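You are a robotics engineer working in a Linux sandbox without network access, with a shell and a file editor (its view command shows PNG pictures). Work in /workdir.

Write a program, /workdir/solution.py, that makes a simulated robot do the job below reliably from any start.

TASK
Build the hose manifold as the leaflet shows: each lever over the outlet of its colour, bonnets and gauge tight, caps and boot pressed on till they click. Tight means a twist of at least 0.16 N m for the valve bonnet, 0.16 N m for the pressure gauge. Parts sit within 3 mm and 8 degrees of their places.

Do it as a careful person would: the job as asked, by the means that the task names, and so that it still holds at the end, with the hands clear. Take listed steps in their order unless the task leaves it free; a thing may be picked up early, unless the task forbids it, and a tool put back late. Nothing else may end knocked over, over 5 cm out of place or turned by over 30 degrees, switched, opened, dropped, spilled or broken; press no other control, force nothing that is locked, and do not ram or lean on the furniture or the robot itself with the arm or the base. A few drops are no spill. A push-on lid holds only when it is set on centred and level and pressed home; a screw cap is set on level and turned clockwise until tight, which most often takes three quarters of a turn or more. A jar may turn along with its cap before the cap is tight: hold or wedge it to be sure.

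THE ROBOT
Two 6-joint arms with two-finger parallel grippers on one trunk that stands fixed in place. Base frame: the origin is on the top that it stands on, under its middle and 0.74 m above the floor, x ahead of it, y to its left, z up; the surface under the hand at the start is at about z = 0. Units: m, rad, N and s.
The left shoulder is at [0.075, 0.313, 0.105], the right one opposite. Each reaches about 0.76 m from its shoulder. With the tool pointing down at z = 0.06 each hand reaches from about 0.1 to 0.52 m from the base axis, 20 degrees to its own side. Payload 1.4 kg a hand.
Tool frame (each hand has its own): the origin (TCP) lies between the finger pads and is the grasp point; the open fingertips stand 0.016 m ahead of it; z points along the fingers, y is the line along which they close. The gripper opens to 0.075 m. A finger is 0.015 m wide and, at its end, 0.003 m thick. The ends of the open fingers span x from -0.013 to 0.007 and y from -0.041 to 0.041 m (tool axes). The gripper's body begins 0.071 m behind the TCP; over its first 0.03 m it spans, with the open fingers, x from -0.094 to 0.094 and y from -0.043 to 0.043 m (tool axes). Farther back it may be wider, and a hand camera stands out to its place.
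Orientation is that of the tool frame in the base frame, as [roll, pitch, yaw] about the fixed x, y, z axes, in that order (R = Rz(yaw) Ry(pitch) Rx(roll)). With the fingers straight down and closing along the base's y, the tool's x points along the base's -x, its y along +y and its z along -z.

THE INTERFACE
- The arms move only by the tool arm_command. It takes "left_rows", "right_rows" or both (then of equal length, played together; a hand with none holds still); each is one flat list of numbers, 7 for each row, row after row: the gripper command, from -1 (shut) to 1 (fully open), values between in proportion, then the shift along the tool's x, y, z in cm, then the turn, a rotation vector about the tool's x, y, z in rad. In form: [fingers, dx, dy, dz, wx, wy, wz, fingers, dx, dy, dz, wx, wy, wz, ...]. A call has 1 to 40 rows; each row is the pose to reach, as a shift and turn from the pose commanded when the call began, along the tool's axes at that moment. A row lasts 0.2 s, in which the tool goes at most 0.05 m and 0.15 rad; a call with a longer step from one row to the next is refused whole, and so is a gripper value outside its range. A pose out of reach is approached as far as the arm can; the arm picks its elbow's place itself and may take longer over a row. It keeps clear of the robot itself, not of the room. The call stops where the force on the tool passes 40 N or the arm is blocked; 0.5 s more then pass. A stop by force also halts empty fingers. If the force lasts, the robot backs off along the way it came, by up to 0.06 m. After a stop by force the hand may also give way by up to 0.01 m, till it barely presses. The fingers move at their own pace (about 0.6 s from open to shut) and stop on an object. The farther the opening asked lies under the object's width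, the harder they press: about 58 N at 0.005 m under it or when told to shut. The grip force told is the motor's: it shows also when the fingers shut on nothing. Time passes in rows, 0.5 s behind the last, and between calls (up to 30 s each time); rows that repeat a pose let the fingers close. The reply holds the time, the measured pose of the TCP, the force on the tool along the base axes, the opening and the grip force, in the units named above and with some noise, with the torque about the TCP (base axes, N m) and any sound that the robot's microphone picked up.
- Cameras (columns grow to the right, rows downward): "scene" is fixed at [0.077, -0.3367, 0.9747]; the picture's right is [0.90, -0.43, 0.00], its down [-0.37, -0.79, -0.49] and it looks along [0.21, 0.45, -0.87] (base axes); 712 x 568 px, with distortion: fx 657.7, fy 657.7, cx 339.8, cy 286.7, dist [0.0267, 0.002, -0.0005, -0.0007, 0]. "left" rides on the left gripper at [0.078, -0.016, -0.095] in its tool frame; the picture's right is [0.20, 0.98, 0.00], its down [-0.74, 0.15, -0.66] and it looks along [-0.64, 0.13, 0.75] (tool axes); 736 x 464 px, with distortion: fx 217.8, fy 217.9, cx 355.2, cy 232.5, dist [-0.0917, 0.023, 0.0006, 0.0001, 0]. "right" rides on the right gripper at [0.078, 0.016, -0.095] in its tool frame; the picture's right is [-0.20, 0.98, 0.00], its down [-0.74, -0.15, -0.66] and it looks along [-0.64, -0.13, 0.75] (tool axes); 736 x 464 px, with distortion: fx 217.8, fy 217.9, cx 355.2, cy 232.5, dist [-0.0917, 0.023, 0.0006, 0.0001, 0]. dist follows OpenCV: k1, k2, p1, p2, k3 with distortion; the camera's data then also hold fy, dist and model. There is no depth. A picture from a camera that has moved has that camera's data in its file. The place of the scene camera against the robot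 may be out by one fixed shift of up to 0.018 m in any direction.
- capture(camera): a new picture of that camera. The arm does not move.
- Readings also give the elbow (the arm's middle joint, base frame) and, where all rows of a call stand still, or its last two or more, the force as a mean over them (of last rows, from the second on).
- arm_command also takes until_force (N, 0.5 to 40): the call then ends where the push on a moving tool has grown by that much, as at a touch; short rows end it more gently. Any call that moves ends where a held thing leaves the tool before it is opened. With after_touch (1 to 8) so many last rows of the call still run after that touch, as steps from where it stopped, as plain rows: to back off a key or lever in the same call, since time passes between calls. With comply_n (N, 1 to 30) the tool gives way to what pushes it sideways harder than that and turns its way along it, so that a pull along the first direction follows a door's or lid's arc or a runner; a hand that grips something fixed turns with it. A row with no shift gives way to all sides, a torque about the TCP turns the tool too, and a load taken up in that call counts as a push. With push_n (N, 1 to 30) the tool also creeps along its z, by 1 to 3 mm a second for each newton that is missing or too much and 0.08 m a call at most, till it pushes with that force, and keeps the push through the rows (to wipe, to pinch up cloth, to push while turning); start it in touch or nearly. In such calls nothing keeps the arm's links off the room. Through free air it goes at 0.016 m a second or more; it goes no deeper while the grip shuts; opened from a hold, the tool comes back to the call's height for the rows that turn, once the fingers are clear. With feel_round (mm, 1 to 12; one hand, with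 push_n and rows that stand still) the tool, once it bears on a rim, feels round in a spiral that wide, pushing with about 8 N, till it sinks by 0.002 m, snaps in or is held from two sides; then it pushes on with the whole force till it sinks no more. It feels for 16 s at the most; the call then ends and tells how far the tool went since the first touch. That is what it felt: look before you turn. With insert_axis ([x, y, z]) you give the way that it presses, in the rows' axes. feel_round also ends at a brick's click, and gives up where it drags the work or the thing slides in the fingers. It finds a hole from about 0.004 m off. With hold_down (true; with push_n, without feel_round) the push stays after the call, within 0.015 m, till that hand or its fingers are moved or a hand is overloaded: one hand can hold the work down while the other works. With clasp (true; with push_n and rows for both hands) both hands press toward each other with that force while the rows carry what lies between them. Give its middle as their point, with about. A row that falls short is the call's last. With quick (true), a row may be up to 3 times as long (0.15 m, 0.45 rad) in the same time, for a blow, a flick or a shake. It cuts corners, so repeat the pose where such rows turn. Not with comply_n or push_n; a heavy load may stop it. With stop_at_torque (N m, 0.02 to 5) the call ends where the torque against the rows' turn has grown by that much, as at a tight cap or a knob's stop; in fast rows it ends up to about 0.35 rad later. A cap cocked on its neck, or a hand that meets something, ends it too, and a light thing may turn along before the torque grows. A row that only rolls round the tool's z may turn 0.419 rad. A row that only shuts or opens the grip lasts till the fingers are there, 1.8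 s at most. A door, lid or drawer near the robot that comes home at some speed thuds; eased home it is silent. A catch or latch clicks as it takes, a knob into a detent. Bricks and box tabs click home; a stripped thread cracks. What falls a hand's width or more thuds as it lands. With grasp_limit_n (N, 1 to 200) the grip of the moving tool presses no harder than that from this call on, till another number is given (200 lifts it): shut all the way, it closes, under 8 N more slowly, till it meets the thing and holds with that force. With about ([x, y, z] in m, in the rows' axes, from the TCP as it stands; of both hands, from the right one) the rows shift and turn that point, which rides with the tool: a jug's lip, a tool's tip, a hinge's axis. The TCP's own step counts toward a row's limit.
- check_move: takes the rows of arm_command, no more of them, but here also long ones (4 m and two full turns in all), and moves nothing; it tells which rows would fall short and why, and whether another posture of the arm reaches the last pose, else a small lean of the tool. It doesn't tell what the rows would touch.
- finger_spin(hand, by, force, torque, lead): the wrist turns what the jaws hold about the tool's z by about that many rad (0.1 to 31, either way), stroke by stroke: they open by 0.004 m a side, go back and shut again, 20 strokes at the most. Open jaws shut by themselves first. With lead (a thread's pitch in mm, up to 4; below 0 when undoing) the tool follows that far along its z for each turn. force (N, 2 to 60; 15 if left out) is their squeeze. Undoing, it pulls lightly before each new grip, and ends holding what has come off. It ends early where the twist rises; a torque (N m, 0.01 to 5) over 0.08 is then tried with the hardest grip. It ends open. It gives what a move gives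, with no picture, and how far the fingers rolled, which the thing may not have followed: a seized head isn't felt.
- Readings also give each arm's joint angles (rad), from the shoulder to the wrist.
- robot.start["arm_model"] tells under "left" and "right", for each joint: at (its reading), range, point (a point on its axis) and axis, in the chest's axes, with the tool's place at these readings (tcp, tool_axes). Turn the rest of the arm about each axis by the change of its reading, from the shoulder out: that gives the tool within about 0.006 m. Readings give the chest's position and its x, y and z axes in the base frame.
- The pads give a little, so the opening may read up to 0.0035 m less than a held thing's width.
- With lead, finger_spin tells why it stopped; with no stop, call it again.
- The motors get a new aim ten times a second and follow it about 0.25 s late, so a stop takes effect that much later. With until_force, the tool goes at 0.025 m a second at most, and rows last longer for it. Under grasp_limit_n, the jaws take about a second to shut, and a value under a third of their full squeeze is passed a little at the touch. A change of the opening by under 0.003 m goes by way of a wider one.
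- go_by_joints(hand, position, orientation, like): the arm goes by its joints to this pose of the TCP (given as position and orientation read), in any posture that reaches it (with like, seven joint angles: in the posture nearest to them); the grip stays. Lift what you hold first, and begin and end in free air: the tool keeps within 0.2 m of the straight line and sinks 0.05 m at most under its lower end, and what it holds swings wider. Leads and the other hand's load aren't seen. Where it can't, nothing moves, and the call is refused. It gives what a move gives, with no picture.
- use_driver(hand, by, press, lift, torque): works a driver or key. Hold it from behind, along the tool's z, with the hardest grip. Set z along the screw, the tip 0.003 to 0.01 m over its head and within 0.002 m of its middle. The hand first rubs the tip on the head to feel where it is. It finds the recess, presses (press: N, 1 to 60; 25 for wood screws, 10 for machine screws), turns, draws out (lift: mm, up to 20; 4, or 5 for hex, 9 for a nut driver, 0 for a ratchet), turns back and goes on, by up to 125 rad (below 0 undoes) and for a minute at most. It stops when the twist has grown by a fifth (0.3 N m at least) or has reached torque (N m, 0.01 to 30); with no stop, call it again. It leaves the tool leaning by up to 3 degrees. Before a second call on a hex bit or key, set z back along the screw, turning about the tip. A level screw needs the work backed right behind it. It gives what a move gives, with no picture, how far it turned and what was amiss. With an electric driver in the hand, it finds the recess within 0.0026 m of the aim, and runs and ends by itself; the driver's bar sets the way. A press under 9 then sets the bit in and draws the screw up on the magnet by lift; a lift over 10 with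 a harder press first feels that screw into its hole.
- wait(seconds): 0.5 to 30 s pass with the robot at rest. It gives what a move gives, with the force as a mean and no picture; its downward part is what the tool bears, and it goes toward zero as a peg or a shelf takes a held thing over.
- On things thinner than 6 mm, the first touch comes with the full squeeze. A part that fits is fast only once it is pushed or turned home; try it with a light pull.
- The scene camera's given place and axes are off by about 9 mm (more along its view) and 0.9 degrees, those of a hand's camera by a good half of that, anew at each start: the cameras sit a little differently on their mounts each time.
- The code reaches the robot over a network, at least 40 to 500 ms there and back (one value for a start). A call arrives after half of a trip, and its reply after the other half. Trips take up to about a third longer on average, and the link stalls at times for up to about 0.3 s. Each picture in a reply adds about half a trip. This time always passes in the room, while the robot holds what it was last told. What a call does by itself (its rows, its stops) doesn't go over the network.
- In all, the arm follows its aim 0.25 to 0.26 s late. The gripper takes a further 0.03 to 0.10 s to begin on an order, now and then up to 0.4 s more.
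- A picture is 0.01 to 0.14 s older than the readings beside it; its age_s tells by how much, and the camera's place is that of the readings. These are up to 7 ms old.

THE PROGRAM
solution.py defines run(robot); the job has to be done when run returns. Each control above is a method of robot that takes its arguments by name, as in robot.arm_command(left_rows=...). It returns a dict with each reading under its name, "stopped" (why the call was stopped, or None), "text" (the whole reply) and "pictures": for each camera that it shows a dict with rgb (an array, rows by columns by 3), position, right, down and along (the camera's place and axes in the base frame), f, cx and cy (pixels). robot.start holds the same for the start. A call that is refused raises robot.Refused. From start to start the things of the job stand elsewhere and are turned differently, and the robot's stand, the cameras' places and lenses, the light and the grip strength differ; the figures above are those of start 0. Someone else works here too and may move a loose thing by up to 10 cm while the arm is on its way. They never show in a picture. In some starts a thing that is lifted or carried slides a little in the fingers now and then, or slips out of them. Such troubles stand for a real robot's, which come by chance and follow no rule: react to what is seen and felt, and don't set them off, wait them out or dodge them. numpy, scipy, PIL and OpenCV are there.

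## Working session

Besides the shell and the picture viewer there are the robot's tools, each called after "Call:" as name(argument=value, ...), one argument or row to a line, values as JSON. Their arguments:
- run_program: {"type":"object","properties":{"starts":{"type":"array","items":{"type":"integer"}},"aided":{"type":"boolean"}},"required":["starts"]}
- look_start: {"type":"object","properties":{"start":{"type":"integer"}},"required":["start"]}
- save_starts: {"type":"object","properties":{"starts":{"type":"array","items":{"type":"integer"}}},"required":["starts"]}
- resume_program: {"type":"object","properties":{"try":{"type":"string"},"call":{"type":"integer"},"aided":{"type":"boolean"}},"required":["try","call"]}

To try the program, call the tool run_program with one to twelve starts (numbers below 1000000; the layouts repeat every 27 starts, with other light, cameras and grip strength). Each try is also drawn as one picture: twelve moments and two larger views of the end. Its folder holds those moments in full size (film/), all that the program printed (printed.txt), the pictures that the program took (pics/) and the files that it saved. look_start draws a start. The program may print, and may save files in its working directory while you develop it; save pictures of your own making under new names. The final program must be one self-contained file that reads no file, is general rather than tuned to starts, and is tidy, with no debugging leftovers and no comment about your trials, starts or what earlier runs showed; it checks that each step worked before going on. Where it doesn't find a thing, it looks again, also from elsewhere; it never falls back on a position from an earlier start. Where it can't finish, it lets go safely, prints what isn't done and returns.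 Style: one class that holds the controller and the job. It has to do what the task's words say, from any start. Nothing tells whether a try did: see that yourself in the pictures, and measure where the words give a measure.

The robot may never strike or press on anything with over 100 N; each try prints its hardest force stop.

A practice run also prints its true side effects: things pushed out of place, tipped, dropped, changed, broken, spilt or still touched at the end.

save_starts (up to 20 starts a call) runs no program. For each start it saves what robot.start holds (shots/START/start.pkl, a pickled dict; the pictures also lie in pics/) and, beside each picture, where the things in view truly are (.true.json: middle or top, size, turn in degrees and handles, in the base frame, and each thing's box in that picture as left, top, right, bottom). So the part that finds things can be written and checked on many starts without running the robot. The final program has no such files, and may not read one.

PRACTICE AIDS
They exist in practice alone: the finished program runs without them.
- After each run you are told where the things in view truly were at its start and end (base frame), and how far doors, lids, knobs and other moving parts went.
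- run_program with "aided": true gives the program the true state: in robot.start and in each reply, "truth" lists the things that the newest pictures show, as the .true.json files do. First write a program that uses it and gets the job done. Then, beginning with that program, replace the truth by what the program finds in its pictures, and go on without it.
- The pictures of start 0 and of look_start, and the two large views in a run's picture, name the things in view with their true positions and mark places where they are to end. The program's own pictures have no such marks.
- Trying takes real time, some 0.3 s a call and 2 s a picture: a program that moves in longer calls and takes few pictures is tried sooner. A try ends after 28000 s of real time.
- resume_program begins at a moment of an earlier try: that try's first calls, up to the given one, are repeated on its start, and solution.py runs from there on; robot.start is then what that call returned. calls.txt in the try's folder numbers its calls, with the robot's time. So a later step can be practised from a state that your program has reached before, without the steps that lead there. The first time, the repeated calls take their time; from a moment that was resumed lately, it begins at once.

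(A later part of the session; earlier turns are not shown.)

```bash
cd /workdir; wc -l src/*.py; cat solution.py; grep -n "def touch_down" -A45 src/*.py
```

```text
   129 src/a_head.py
   353 src/b_shapes.py
   311 src/c_motion.py
   236 src/d_see.py
   905 src/e_job.py
  1934 total
import sys; sys.path.insert(0,'/workdir')
from main import *
import rec
def run(robot): rec.whole(robot, troubles=7, seconds=3600, limit=2500)
src/c_motion.py:290:    def touch_down(self, arm):
src/c_motion.py-291-        """Lowers the hand till it bears on something."""
src/c_motion.py-292-        step = 0.02 * abs(self.jacobian(arm, arm.q)[2, 1])
src/c_motion.py-293-        for _ in range(6):
src/c_motion.py-294-            sunk = self.dip(arm, step, rows=3)
src/c_motion.py-295-            self.say("      touch", step, sunk, self.tip(arm)[:3, 3]) #D
src/c_motion.py-296-            if sunk < 0.4 * step:
src/c_motion.py-297-                return self.rest(arm)
src/c_motion.py-298-        raise Trouble("the hand found nothing to bear on")
src/c_motion.py-299-
src/c_motion.py-300-    def press(self, arm, force, point=(0, 0, 0)):
src/c_motion.py-301-        """Presses straight down with a point of the hand for a moment."""
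src/c_motion.py-302-        start, load = arm.q, self.lead_for(arm, np.zeros(6))
src/c_motion.py-303-        twist = self.jacobian(arm, start, carry(self.tip(arm), point))[2] * -force / STIFFNESS
src/c_motion.py-304-        lead = self.lead_for(arm, np.clip(twist / 20, -0.001, 0.001))
src/c_motion.py-305-        self.drive(arm, [start + lead + twist * share for share in (0.2, 0.4, 0.6, 0.8, 1, 1)])
src/c_motion.py-306-        self.say("   press", force, self.tip(arm)[:3, 3], self.reply[arm.name + "_wrist_force"]) #D
src/c_motion.py-307-        self.drive(arm, [start + load] * 2)
src/c_motion.py-308-
src/c_motion.py-309-    def rest(self, arm, opening=None):
src/c_motion.py-310-        """Takes all strain off the arm where it stands, and sets the jaws."""
src/c_motion.py-311-        self.drive(arm, [arm.q + self.lead_for(arm, np.zeros(6))] * (1 if opening is None else 4), opening)
```

```bash
cd /workdir; cat src/e_job.py | head -420
```

```text
    # ---------------------------------------------------------------- the survey

    def tour(self, arm, aside=0):
        """Takes pictures of the arm's side of the table, from lookouts that are turned aside by some degrees."""
        for index, (heading, reach, height, tilt, roll) in enumerate(LOOKOUTS[arm.name]):
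            heading = rad(heading + arm.side * aside)
            goal = hand_pose(arm.base + polar(heading, reach) + UP * height, heading, rad(tilt), rad(roll + aside))
            if index:
                self.follow(arm, self.joint_path(arm, self.swing(arm, self.tip(arm), goal)))
            else:
                self.fly(arm, goal, WIDEST)
            yield self.look(arm)

    def survey(self):
        """Calibrates the arms, and finds the manifold and the parts."""
        self.park(self.left)
        self.park(self.right)
        views = []
        for arm in (self.right, self.left):
            views += self.tour(arm)
            arm.tip_pixels = self.fingertip_pixels([view for view in views if view.arm is arm])
        self.marks = self.map_table(views)
        self.find_body(views)
        self.find_leaflet(views)
        for thing in self.marks:
            thing.support = sum(s.score ** 2 for s in thing.sightings if self.lies_free(s))
        for thing in sorted(self.marks, key=lambda t: -t.support):
            if thing.support > 0.45 and all(norm((thing.middle - other.middle)[:2]) > 0.022 for other in self.things):
                self.things.append(thing)
        for view in views:
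            view.image = view.colours = view.open = None
        self.say("errors", *[a.errors[k:k + 6] for a in self.arms for k in (0, 6)]) #D
        self.say("body", self.body[:3, 3], np.degrees(bearing(self.body[:3, 0])), [v.name for v in self.valves]) #D
        self.say("things", " | ".join(k + " " + " ".join("%.1f%s" % (t.support, "L" * int(t.frame[2, 2] < .9)) for t in self.things if t.kind == k) for k in SHAPES)) #D

    def find_body(self, views):
        """Finds the manifold from its seats and port, and reads the colours of its outlets."""
        places = np.array([(0, PITCH, 0), (0, 0, 0), (0, -PITCH, 0), PORT])
        kinds = ("seat", "seat", "seat", "port")

        def matches(body):
            return [(place, t) for place, kind in zip(places, kinds) for t in self.marks
                    if t.kind == kind and norm((carry(body, place) - t.middle)[:2]) < 0.007]

        marks = [t for t in self.marks if t.kind in kinds]
        bodies = [upright(one.middle * [1, 1, 0], bearing(other.middle - one.middle) - bearing(places[j] - places[i]))
                  @ pose(-places[i]) for one, other in permutations(marks, 2) for i, j in permutations(range(4), 2)
                  if (one.kind, other.kind) == (kinds[i], kinds[j])]
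        found = max(map(matches, bodies), key=lambda pairs: sum(t.support ** 0.5 for _, t in pairs), default=[])
        if len(found) < 3:
            raise Trouble("the manifold is not in sight")
        model, seen = np.array([p for p, _ in found]), np.array([t.middle * [1, 1, 0] for _, t in found])
        one, other = model - model.mean(0), seen - seen.mean(0)
        self.body = upright(seen.mean(0), np.arctan2(np.cross(one, other)[:, 2].sum(), (one * other).sum())) @ pose(-model.mean(0))
        band = np.array([(x, 22 * np.sin(a), 30 + 22 * np.cos(a)) for x in (-49, -45, -41) for a in (-0.6, 0, 0.6)]) * MM
        names, votes = ("green", "yellow", "blue"), np.zeros((3, 3))
        for view, (index, place) in product(views, enumerate(places[:3])):
            points = carry(self.body, place + band)
            if unit(carry(inv(view.pose), points))[:, 2].min() > 0.55:
                pixels = project(view, points)
                colours = value_at(view.colours, pixels)[value_at(view.open, pixels)]
                votes[index] += [(colours == colour).sum() for colour in (GREEN, BRASS, BLUE)]
        self.say("votes", votes.tolist()) #D
        order = max(permutations(range(3)), key=lambda order: votes[range(3), order].sum())
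        *self.valves, self.port = (Record(name=name, frame=self.body @ pose(place), solids=SHAPES[kind], done=[],
                                          heading=0.0)
                                   for name, place, kind in zip([*(names[i] for i in order), "port"], places, kinds))

    def find_leaflet(self, views):
        """Finds the foot of the leaflet behind the manifold, which shows as a straight step from grey to white."""
        ahead, aside = self.body[0, 3] + np.arange(0.08, 0.3, 0.002), self.body[1, 3] + np.arange(-0.45, 0.45, 0.005)
        spots = np.stack(np.meshgrid(ahead, aside, [0], indexing="ij"), -1).reshape(-1, 3)
        total = count = 0
        for view in views:
            pixels, eye = project(view, spots), view.pose[:3, 3]
            shows = value_at(view.open, pixels) & (unit(carry(inv(view.pose), spots))[:, 2] > 0.45)
            shows = (shows & (cast(self.fixtures(), eye, spots - eye)[0] > 1)).reshape(len(ahead), -1)
            light = np.log(value_at(view.image, pixels).mean(1) + 1).reshape(len(ahead), -1)
            both = shows[6:] & shows[:-6]
            total, count = total + both * np.clip(light[6:] - light[:-6], -0.25, 0.25), count + both
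        width = round(2 * LEAFLET[0].half[1] / 0.005)
        steps = cv2.blur(total / np.maximum(count, 1), (width, 3), borderType=cv2.BORDER_CONSTANT)
        row, column = np.unravel_index(steps.argmax(), steps.shape)
        self.say("leaflet", np.array([ahead[row + 3], aside[column]]), "%.2f" % steps.max()) #D
        self.leaflet = placed(LEAFLET, pose((ahead[row + 3], aside[column], 0)))

    def fixtures(self):
        stations = [s for station in (*self.valves, self.port) for s in placed(station.solids, station.frame)]
        return placed(BODY, self.body) + stations + self.leaflet

    def obstacles(self, arm, near, but=None, reach=0.17):
        """The solids round a place that an arm has to keep clear of. What seems to lie in the thing but is that thing."""
        things = [placed(SHAPES[thing.kind], thing.frame) for thing in without(self.things, but) if thing.support > 0.45]
        solids = [s for thing in things if not but or clearance(thing, but.middle[None])[0] > 0.007 for s in thing]
        solids += self.fixtures() + ROBOT + placed(ARM_BASE, pose(without(self.arms, arm)[0].base))
        return [s for s in solids if norm((s.frame[:3, 3] - near)[:2]) < reach + norm(s.half)]

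    def obstacles_round(self, station):
        foot = station.frame[:3, 3]
        return [s for s in self.obstacles(self.left, foot) if norm((s.frame[:3, 3] - foot)[:2]) > 0.03]

    # ---------------------------------------------------------------- planning

    def room_for(self, arm, hand, opening, obstacles, rise=0.012, fine=False):
        """How much room the hand has in a pose. It counts as little when the arm is nearly stretched or the wrist is
        near its stop, since the hand then steers badly; fine work needs the elbow bent further.

        It is below zero if the hand can't get there, or can't rise from there."""
        finger = FINGER_POINTS + [0, opening / 2, 0]
        local = np.vstack([finger, finger * [1, -1, 1], WEB_POINTS, PALM_POINTS])
        points = carry(hand, local)
        room = min(clearance(obstacles, points).min(), points[local[:, 2] < -0.05, 2].min() + 0.004)
        outward = (hand[:3, 3] - arm.base) * [1, 1, 0]
        for back in np.arange(0, norm(outward) - SWING_REACH[1], 0.05):
            room = min(room, clearance(self.leaflet, points + UP * 0.1 - unit(outward) * back).min())
        q = self.joints_for(arm, hand) if room > 0 else None
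        q = None if q is None else self.joints_for(arm, moved(hand, UP * rise), q)
        if q is None:
            return -1
        elbow = q[2] - ELBOW_STRAIGHT
        return min(room, 0.035 * elbow ** 2, 0.012 * elbow if fine else 1, 0.1 * (arm.limits[1, 3] - q[3]))

    def room_by_robot(self, arm, hand):
        """How far the hand can stray from a pose near one of the arms' bases before the robot would meet itself."""
        if all(norm((hand[:3, 3] - a.base)[:2]) > 0.19 and norm(((hand @ arm.mount)[:3, 3] - a.base)[:2]) > 0.11 for a in self.arms):
            return 1.0
        try:
            path = self.route(arm, hand)
            path = path[::-(len(path) // 18 + 1)][::-1]
            rooms = [-1] * len(path)
            for room, stray in ((-1, 0.003), (0.003, 0.009)):
                for angle, height in product(rad([45, 135, 225, 315]), (0.018, -stray / 2)):
                    path += self.joint_path(arm, [moved(hand, polar(angle, stray) + UP * height)])
                    rooms.append(room)
            answer = self.robot.check_move(**self.rows_for(arm, path))["text"]
        except (Trouble, self.robot.Refused):
            return -1
        short = re.search(r"fall short: row (\d+)", answer)
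        self.say("      check", len(path), answer[:90]) #D
        return rooms[int(short[1]) - 1] if short else 0.009

    def opening_for(self, kind):
        return min(PARTS[kind].width + 0.022, WIDEST)

    def holding(self, in_hand, foot, heading):
        """The hand's pose that holds a thing upright with its foot there."""
        return upright(foot, heading) @ inv(in_hand)

    def mounting_room(self, kind, in_hand, station, heading):
        part, obstacles = PARTS[kind], self.obstacles_round(station)
        low = max(part.home, 0.075 - part.grip)
        hands = [self.holding(in_hand, station.frame[:3, 3] + UP * low, heading - twist)
                 for twist in {0, FIRST_TWIST * bool(part.turns)}]
        rise = top_of(station.solids) + 0.007 - low
        return min(self.room_for(self.left, hand, self.opening_for(kind), obstacles, rise, fine=True) for hand in hands)

    def mounting_heading(self, kind, in_hand, station):
        """Which way a part, held like this, should point as it is mounted, and the hand's room then."""
        inward = bearing(self.left.base - station.frame[:3, 3]) + FIRST_TWIST / 2 * bool(PARTS[kind].turns)
        ways = []
        for heading in [station.heading] if "lever" in kind else inward + rad([0, 12, -12, 24, -24, 36, -36]):
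            ways.append((heading, self.mounting_room(kind, in_hand, station, heading)))
            if ways[-1][1] > AMPLE_ROOM:
                break
        return max(ways, key=lambda way: way[1])

    def lever_heading(self, kind, valve):
        """The way nearest to its outlet in which a lever can be set on."""
        outlet, inward = bearing(-self.body[:3, 0]), bearing(self.left.base - valve.frame[:3, 3])
        in_hand = inv(hand_pose(UP * 0.003, np.pi, rad(28)))
        for room, heading in product((AMPLE_ROOM, LEAST_ROOM), outlet + np.sign(wrap(inward - outlet)) * rad(np.arange(0, 66, 8))):
            if abs(wrap(heading - inward)) < rad(62) and self.mounting_room(kind, in_hand, valve, heading) > room:
                return heading
        raise DeadEnd(f"the {valve.name} valve is out of reach")

    def grasps(self, thing):
        """The ways of gripping a thing. Each costs the more, the more awkward it is and the more it is like one
        that was tried there in vain."""
        kind, lean, inverted = thing.kind, thing.frame[:3, 2], thing.kind in self.inverted
        for arm in self.arms:
            outward, reach = bearing(thing.middle - arm.base), norm((thing.middle - arm.base)[:2])
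            if reach > 0.78 or arm.side * outward < rad(-125) or on_edge(kind, thing.frame):
                continue
            tried = [g for g in self.tried if g.arm is arm and norm(g.thing.middle - thing.middle) < 0.03]
            if "lever" in kind:
                heading = bearing(thing.frame[:3, 0])
                ways = [(heading + np.pi, 0, 0)] + [(heading + flip + rad(skew), rad(skew), 0.055)
                                                   for flip in (0, np.pi) for skew in range(-48, 49, 12)]
            elif abs(lean[2]) < 0.95:
                ways = [(bearing(lean) + flip, 0, 0) for flip in (0, np.pi)]
            else:
                ways = [(outward + rad(offset), 0, 0) for offset in range(-105, 106, 15)]
            lowest = -50 if lean[2] < 0.95 else -32 if inverted else -20 if reach < 0.17 else 7
            for (yaw, skew, along), tilt in product(ways, range(lowest, 70 if reach > 0.5 else 53, 3)):
                grasp = Record(thing=thing, arm=arm, yaw=yaw, tilt=rad(tilt), skew=skew, along=along,
                               opening=min(self.opening_for(kind) + 0.03 * abs(skew), WIDEST))
                in_hand = tilt + np.degrees(np.arctan2(lean @ polar(yaw), lean[2]))
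                grasp.direct = arm is self.left and not along and 0 <= in_hand <= 31 and not inverted
                grasp.turns_over = arm is self.left and not along and tilt < -27 and inverted
                best_tilt = -32 if grasp.turns_over else PARTS[kind].tilt
                grasp.cost = (abs((in_hand if grasp.direct else tilt) - best_tilt) + 0.4 * abs(np.degrees(skew))
                              + RELAY_COST * (inverted and not grasp.turns_over)
                              + 0.12 * abs(np.degrees(wrap(yaw - outward))) + RELAY_COST * (not grasp.direct) + 15 * (reach < 0.17)
                              + sum(12 for g in tried if abs(wrap(g.yaw - yaw)) < rad(20) and abs(g.tilt - rad(tilt)) < rad(7)))
                yield grasp

    def grasp_poses(self, grasp, frame):
        """The hand's pose for a grasp of a thing at frame, and that thing's pose in the shut hand."""
        kind, height = grasp.thing.kind, PARTS[grasp.thing.kind].grip
        above = (height == 0) * 0.009 * abs(np.sin(grasp.tilt)) - 0.005 * norm(frame[:2, 2])
        beyond = polar(grasp.yaw, (0.004 if height else 0.008) * np.sin(grasp.tilt) * (abs(frame[2, 2]) > 0.95))
        hand = hand_pose(carry(frame, (grasp.along, 0, height)) + UP * above + beyond, grasp.yaw, grasp.tilt)
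        if "lever" in kind:
            heading = grasp.yaw + np.round((bearing(frame[:3, 0]) - grasp.yaw) / np.pi) * np.pi
            return hand, inv(hand) @ upright(carry(frame, (grasp.along, 0, 0)), heading) @ pose((-grasp.along, 0, 0))
        across = unit(np.cross(-hand[:3, 1], frame[:3, 2]))
        return hand, inv(hand) @ pose(frame[:3, 3], np.c_[across, np.cross(frame[:3, 2], across), frame[:3, 2]])

    def plan(self, things, station):
        """The best grasp by which one of the things can be mounted, or put down in a better place. A thing on its side
        that no grasp sets more upright is only turned to lie better."""
        obstacles = {(id(t), arm.name): self.obstacles(arm, t.middle, but=t) for t, arm in product(things, self.arms)}
        best, headings = None, {}
        for grasp in sorted((grasp for thing in things for grasp in self.grasps(thing)), key=lambda grasp: grasp.cost):
            if best and grasp.cost > best.cost:
                break
            arm, thing, (hand, in_hand) = grasp.arm, grasp.thing, self.grasp_poses(grasp, grasp.thing.frame)
            room = self.room_for(arm, hand, grasp.opening, obstacles[id(thing), arm.name])
            if room < 0.001:
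                continue
            key, only_turns = (id(thing), grasp.tilt), False
            if grasp.direct and key not in headings:
                headings[key] = self.mounting_heading(thing.kind, in_hand, station)
            if grasp.direct and headings[key][1] > LEAST_ROOM:
                heading, cost = headings[key][0], grasp.cost + 4000 * max(AMPLE_ROOM - headings[key][1], 0)
            else:
                heading, cost = None, grasp.cost + 2 * RELAY_COST * grasp.direct
                hands = [stance @ inv(in_hand) for stance in stances(thing.kind, thing.frame)]
                over_table = max(palm_height(h) if h[2, 2] < max(hand[2, 2] + 0.01, -0.66) else -1 for h in hands)
                only_turns = over_table < 0
                if only_turns and abs(thing.frame[2, 2]) > 0.95:
                    continue
                cost, room = (cost + 4 * RELAY_COST, room) if only_turns else (cost, min(room, over_table + 0.004))
            if not best or cost + tightness(room) < best.cost:
                room = min(room, self.room_by_robot(arm, hand))
            if room >= 0.001 and (not best or cost + tightness(room) < best.cost):
                best = Record(**{**vars(grasp), "cost": cost + tightness(room)}, room=room, heading=heading, only_turns=only_turns)
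        return best

    def free_place(self, arm):
        """The pose in which to put the held thing down, so that the left hand can take it well; else as it lay."""
        kind, in_hand, lay = arm.held.kind, arm.held.frame, arm.held.lay
        spots = np.array([(x, y, 0.0) for x in np.arange(0.1, 0.5, 0.02) for y in np.arange(-0.14, 0.7, 0.02)])
        free = clearance(self.obstacles(arm, spots.mean(0), reach=1), spots)
        reach, own = (norm(spots - a.base, axis=1) for a in (self.left, arm))
        costs = 600 * np.maximum(0.075 - free, 0) + 60 * abs(reach - 0.33) + 150 * np.maximum(own - 0.38, 0)
        costs += 1000 * np.maximum(0.23 - np.minimum(reach, own), 0)
        facing, inverted = (self.left if "lever" in kind else arm).base, kind in self.inverted
        ways = [stance for stance in stances(kind, lay) if palm_height(stance @ inv(in_hand)) > -0.006]
        if abs(lay[2, 2]) < 0.95:
            ways.append(inv(upright(lay[:3, 3] * [1, 1, 0], bearing(lay[:3, 2]))) @ lay)
        places = [(costs[i] + 0.1 * abs(abs(offset) - 90 * inverted) + 100 * (1 - stance[2, 2]),
                   upright(spots[i], bearing(facing - spots[i]) + rad(offset)) @ stance)
                  for i in np.argsort(costs)[:60] for offset in range(-180, 180, 15) for stance in ways]
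        for _, frame in sorted(places, key=lambda place: place[0]):
            spot, hand = frame[:3, 3], moved(frame, UP * 0.006) @ inv(in_hand)
            obstacles, points = self.obstacles(arm, spot), edges_of(placed(SHAPES[kind], frame), spot + UP, 0.01)[0]
            if (clearance(obstacles, points).min() > 0.012 and self.room_for(arm, hand, self.opening_for(kind), obstacles) > 0.004
                    and self.room_by_robot(arm, hand) > 0.004):
                if frame[2, 2] > 0.95 and not inverted:
                    return frame
                again = self.plan([Record(kind=kind, frame=frame, middle=carry(frame, middle_of(kind)))], self.station)
                if again and again.arm is self.left and again.room > 0.004 and again.turns_over == inverted and not again.only_turns:
                    return frame
        return lay

    # ---------------------------------------------------------------- taking and putting down

    def wanted(self, kind):
        """How many parts of the kind in work are still to be mounted."""
        return 1 if self.station is self.port or "lever" in kind else sum(kind not in v.done for v in self.valves)

    def fetch(self, kind, station):
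        """Gets a part into the left hand, held so that it can be mounted; returns which way it should point then."""
        asides = [9, 18]
        for attempt in range(14):
            things = sorted((t for t in self.things if t.kind == kind), key=lambda t: -t.support)[:self.wanted(kind)]
            if "lever" in kind and kind in self.unsteady and things:
                self.tell_side(things[0])
            grasp = self.plan(things, station)
            awkward = grasp and attempt < 4 and (grasp.room < 0.0025 or grasp.tilt > rad(35) and not PARTS[kind].grip)
            nearest = sorted(product(things, self.arms), key=lambda pair: norm(pair[0].middle - pair[1].base))
            if (grasp is None or awkward) and any(self.drag(*pair) for pair in nearest):
                continue
            if grasp is None and not asides:
                raise DeadEnd(f"no {kind} is within reach")
            if grasp is None:
                self.search(kind, asides.pop(0))
            elif self.pick(grasp):
                if grasp.heading is not None:
                    return grasp.heading
                (self.turn_over if grasp.turns_over else self.put_down)(grasp.arm)
        raise Trouble(f"the {kind} could not be picked up")

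    def tell_side(self, thing):
        """Finds out which way up a lever lies, by looking across it from both sides. Against the far edge of its
        handle, the mouth of its hole lies 2 mm higher if it is upside down."""
        arm, obstacles, rises = self.left, self.obstacles(self.left, thing.middle), []
        self.inverted.discard(thing.kind)
        for side in () if on_edge(thing.kind, thing.frame) else (1, -1):
            hands = (hand_pose(carry(thing.frame, (0.035, 0, 0.05)), bearing(side * thing.frame[:3, 1]) + rad(skew), rad(tilt))
                     for tilt in (30, 20) for skew in (0, 15, -15, 30, -30))
            hand = next((hand for hand in hands if self.room_for(arm, hand, WIDEST, obstacles) > 0.005
                         and self.room_by_robot(arm, hand) > 0.004), None)
            if hand is None:
                continue
            self.fly(arm, hand, WIDEST)
            view = self.look(arm)
            sighting = self.sight(view, thing.kind, thing.frame, 0.004, 25)
            self.say("   side view", bool(sighting)) #D
            if sighting:
                edge = solid((23, 0.1), 14.1, 14.3, PLAIN, at=(60.3, side * 8.3, 0), edges="T")
                by_edge, clear = fit(view, [edge], sighting.frame, [0.002, 0.002, 0, 0, 0, 0.05], 2, pivot=middle_of(thing.kind))
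                by_hole, shown = fit(view, [LEVER_HOLE], by_edge, [0.002, 0.002, 0, 0, 0, 0], 3)
                ray = carry(inv(by_edge), view.pose[:3, 3]) - UP * LEVER_HOLE.high
                if clear > 0.88 and shown > 0.3:
                    rises.append(-(inv(by_edge) @ by_hole)[1, 3] * ray[2] / ray[1])
                self.say("   STEP", np.array(rises), "%.2f %.2f" % (clear, shown)) #D
                self.truth("lever") #D
        if rises:
            self.unsteady.remove(thing.kind)
            if np.mean(rises) > 0:
                self.inverted.add(thing.kind)

    def search(self, kind, aside):
        """Looks over the table again, from other places, till a thing of a kind is well seen."""
        self.say("search", kind) #D
        self.things = [t for t in self.things if t.kind != kind]
        self.unsteady.add(kind)
        for arm in sorted(self.arms, key=lambda arm: arm.parked):
            for view in self.tour(arm, aside):
                if any(t.kind == kind and t.support > 1.2 for t in self.update_map(view)):
                    return

    def viewpoints(self, arm, thing, hand, opening):
        """Poses from which to look at a thing that the hand is bound for; the first is over the hand's pose there."""
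        hover, lean = moved(hand, UP * 0.085), hand[:3, 2] * [1, 1, 0]
        back = moved(hover, -0.06 * lean)
        if norm(lean) > 0.42 and self.room_for(arm, back, opening, self.obstacles(arm, back[:3, 3], but=thing)) > 0.005:
            yield back
        yield hover
        earlier = [self.tip(arm, s.view.q) for s in sorted(thing.sightings, key=lambda s: s.distance / s.score) if s.view.arm is arm]
        yield from [place for place in earlier if place[2, 3] > 0.13 and norm((place - hover)[:3, 3]) > 0.04][:1]
        outward, reach = bearing(thing.middle - arm.base), norm((thing.middle - arm.base)[:2])
        yield hand_pose(arm.base + polar(outward, np.clip(reach - 0.04, 0.18, 0.54)) + UP * TRAVEL_HEIGHT, outward, rad(8), rad(60))

    def find_below(self, arm, thing, hand, opening):
        """Brings the hand over its pose at a thing; whether the thing is seen to lie there still."""
        planned, axis, known = thing.frame, 0 if "lever" in thing.kind else 2, len(self.marks)
        for place in self.viewpoints(arm, thing, hand, opening):
            self.fly(arm, place, opening)
            seen = self.sees(self.look(arm), thing)
            if seen or any(t.kind == thing.kind and t.support > 0.45 for t in self.marks[known:]):
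                break
            self.say("   not seen") #D
        if not seen:
            self.say("   gone") #D
            self.things = without(self.things, thing)
            return False
        thing.frame = self.resting_frame(thing.sightings[-1])
        thing.middle = carry(thing.frame, middle_of(thing.kind))
        self.say("   look1", (thing.frame - planned)[:3, 3], "%.2f" % thing.sightings[-1].score) #D
        if norm((thing.frame - planned)[:3, 3]) > 0.012 or thing.frame[:3, axis] @ planned[:3, axis] < np.cos(rad(12)):
            return False
        if norm((place - hand)[:2, 3]) > 0.05:
            self.fly(arm, moved(hand, UP * 0.085))
        elif norm((place - hand)[:2, 3]) > 0.001:
            self.glide(arm, moved(hand, UP * 0.085), rest=0)
        return True

    def drag_way(self, thing, arm):
        """Hand poses that draw a far, flat thing nearer, or roll a lever off its edge; None if there are none.

        A corner of the fingertips bears on the thing's middle, where it hooks into any hole. For a far thing the hand
        lies on its side, which lets it reach farther."""
        outward, reach = bearing(thing.middle - arm.base), norm(thing.middle - arm.base)
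        rim = edges_of(placed(SHAPES[thing.kind], thing.frame), thing.middle + UP, 0.01)[0]
        if rim[:, 2].max() < 0.03 and 0.55 < reach < 0.8:
            shifts = [polar(outward + rad(aside), -length) for aside in range(-60, 61, 20) for length in (0.05, 0.09)]
            gap, tilts, rolls = 0.012, np.arange(40, 65, 4), (78, -78, 90, -90)
        elif on_edge(thing.kind, thing.frame):
            shifts = [side * 0.025 * thing.frame[:3, 2] for side in (1, -1)]
            gap, tilts, rolls = 0, np.arange(10, 41, 6), (0, 30, -30, 60, -60)
        else:
            return None
        obstacles, top = self.obstacles(arm, thing.middle, but=thing), thing.middle * [1, 1, 0] + UP * (rim[:, 2].max() + 0.002)

        def hands(shift, tilt, roll):
            hand = hand_pose(top, outward, tilt, roll)
            hand = hand @ pose((np.clip(0.06 * hand[2, 0], -0.007, 0.007), 0, 0))
            return [moved(hand, shift * share) for share in np.linspace(0, 1, 4)]

        def merit(way):
            (shift, tilt, roll), room = way, min(self.room_for(arm, hand, 0, obstacles) for hand in hands(*way))
            gain = 0.2 - shift @ polar(outward) - 0.01 * tilt - 0.08 * (abs(roll) > rad(85))
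            return min(room, 0.006) + 0.05 * gain if room > 0.002 else -1

        shifts = [shift for shift in shifts if all(clearance(obstacles, rim + shift * share).min() > gap for share in (0.5, 1))]
        ways = sorted(((merit(way), hands(*way)) for way in product(shifts, rad(tilts), rad(rolls))), key=lambda way: -way[0])
        return next((way for merit, way in ways if merit > 0 and min(self.room_by_robot(arm, hand) for hand in way[::3]) > 0), None)

    def drag(self, thing, arm):
        """Moves a thing with the shut fingertips on its top; False if that can't be tried."""
        way = self.drag_way(thing, arm)
        if way is None:
            return False
        shift, planned = (way[-1] - way[0])[:3, 3], thing.middle
        self.say("drag", thing.kind, arm.name, thing.middle, shift, way[0][:3, 2]) #D
        if self.find_below(arm, thing, way[0], 0.04):
```

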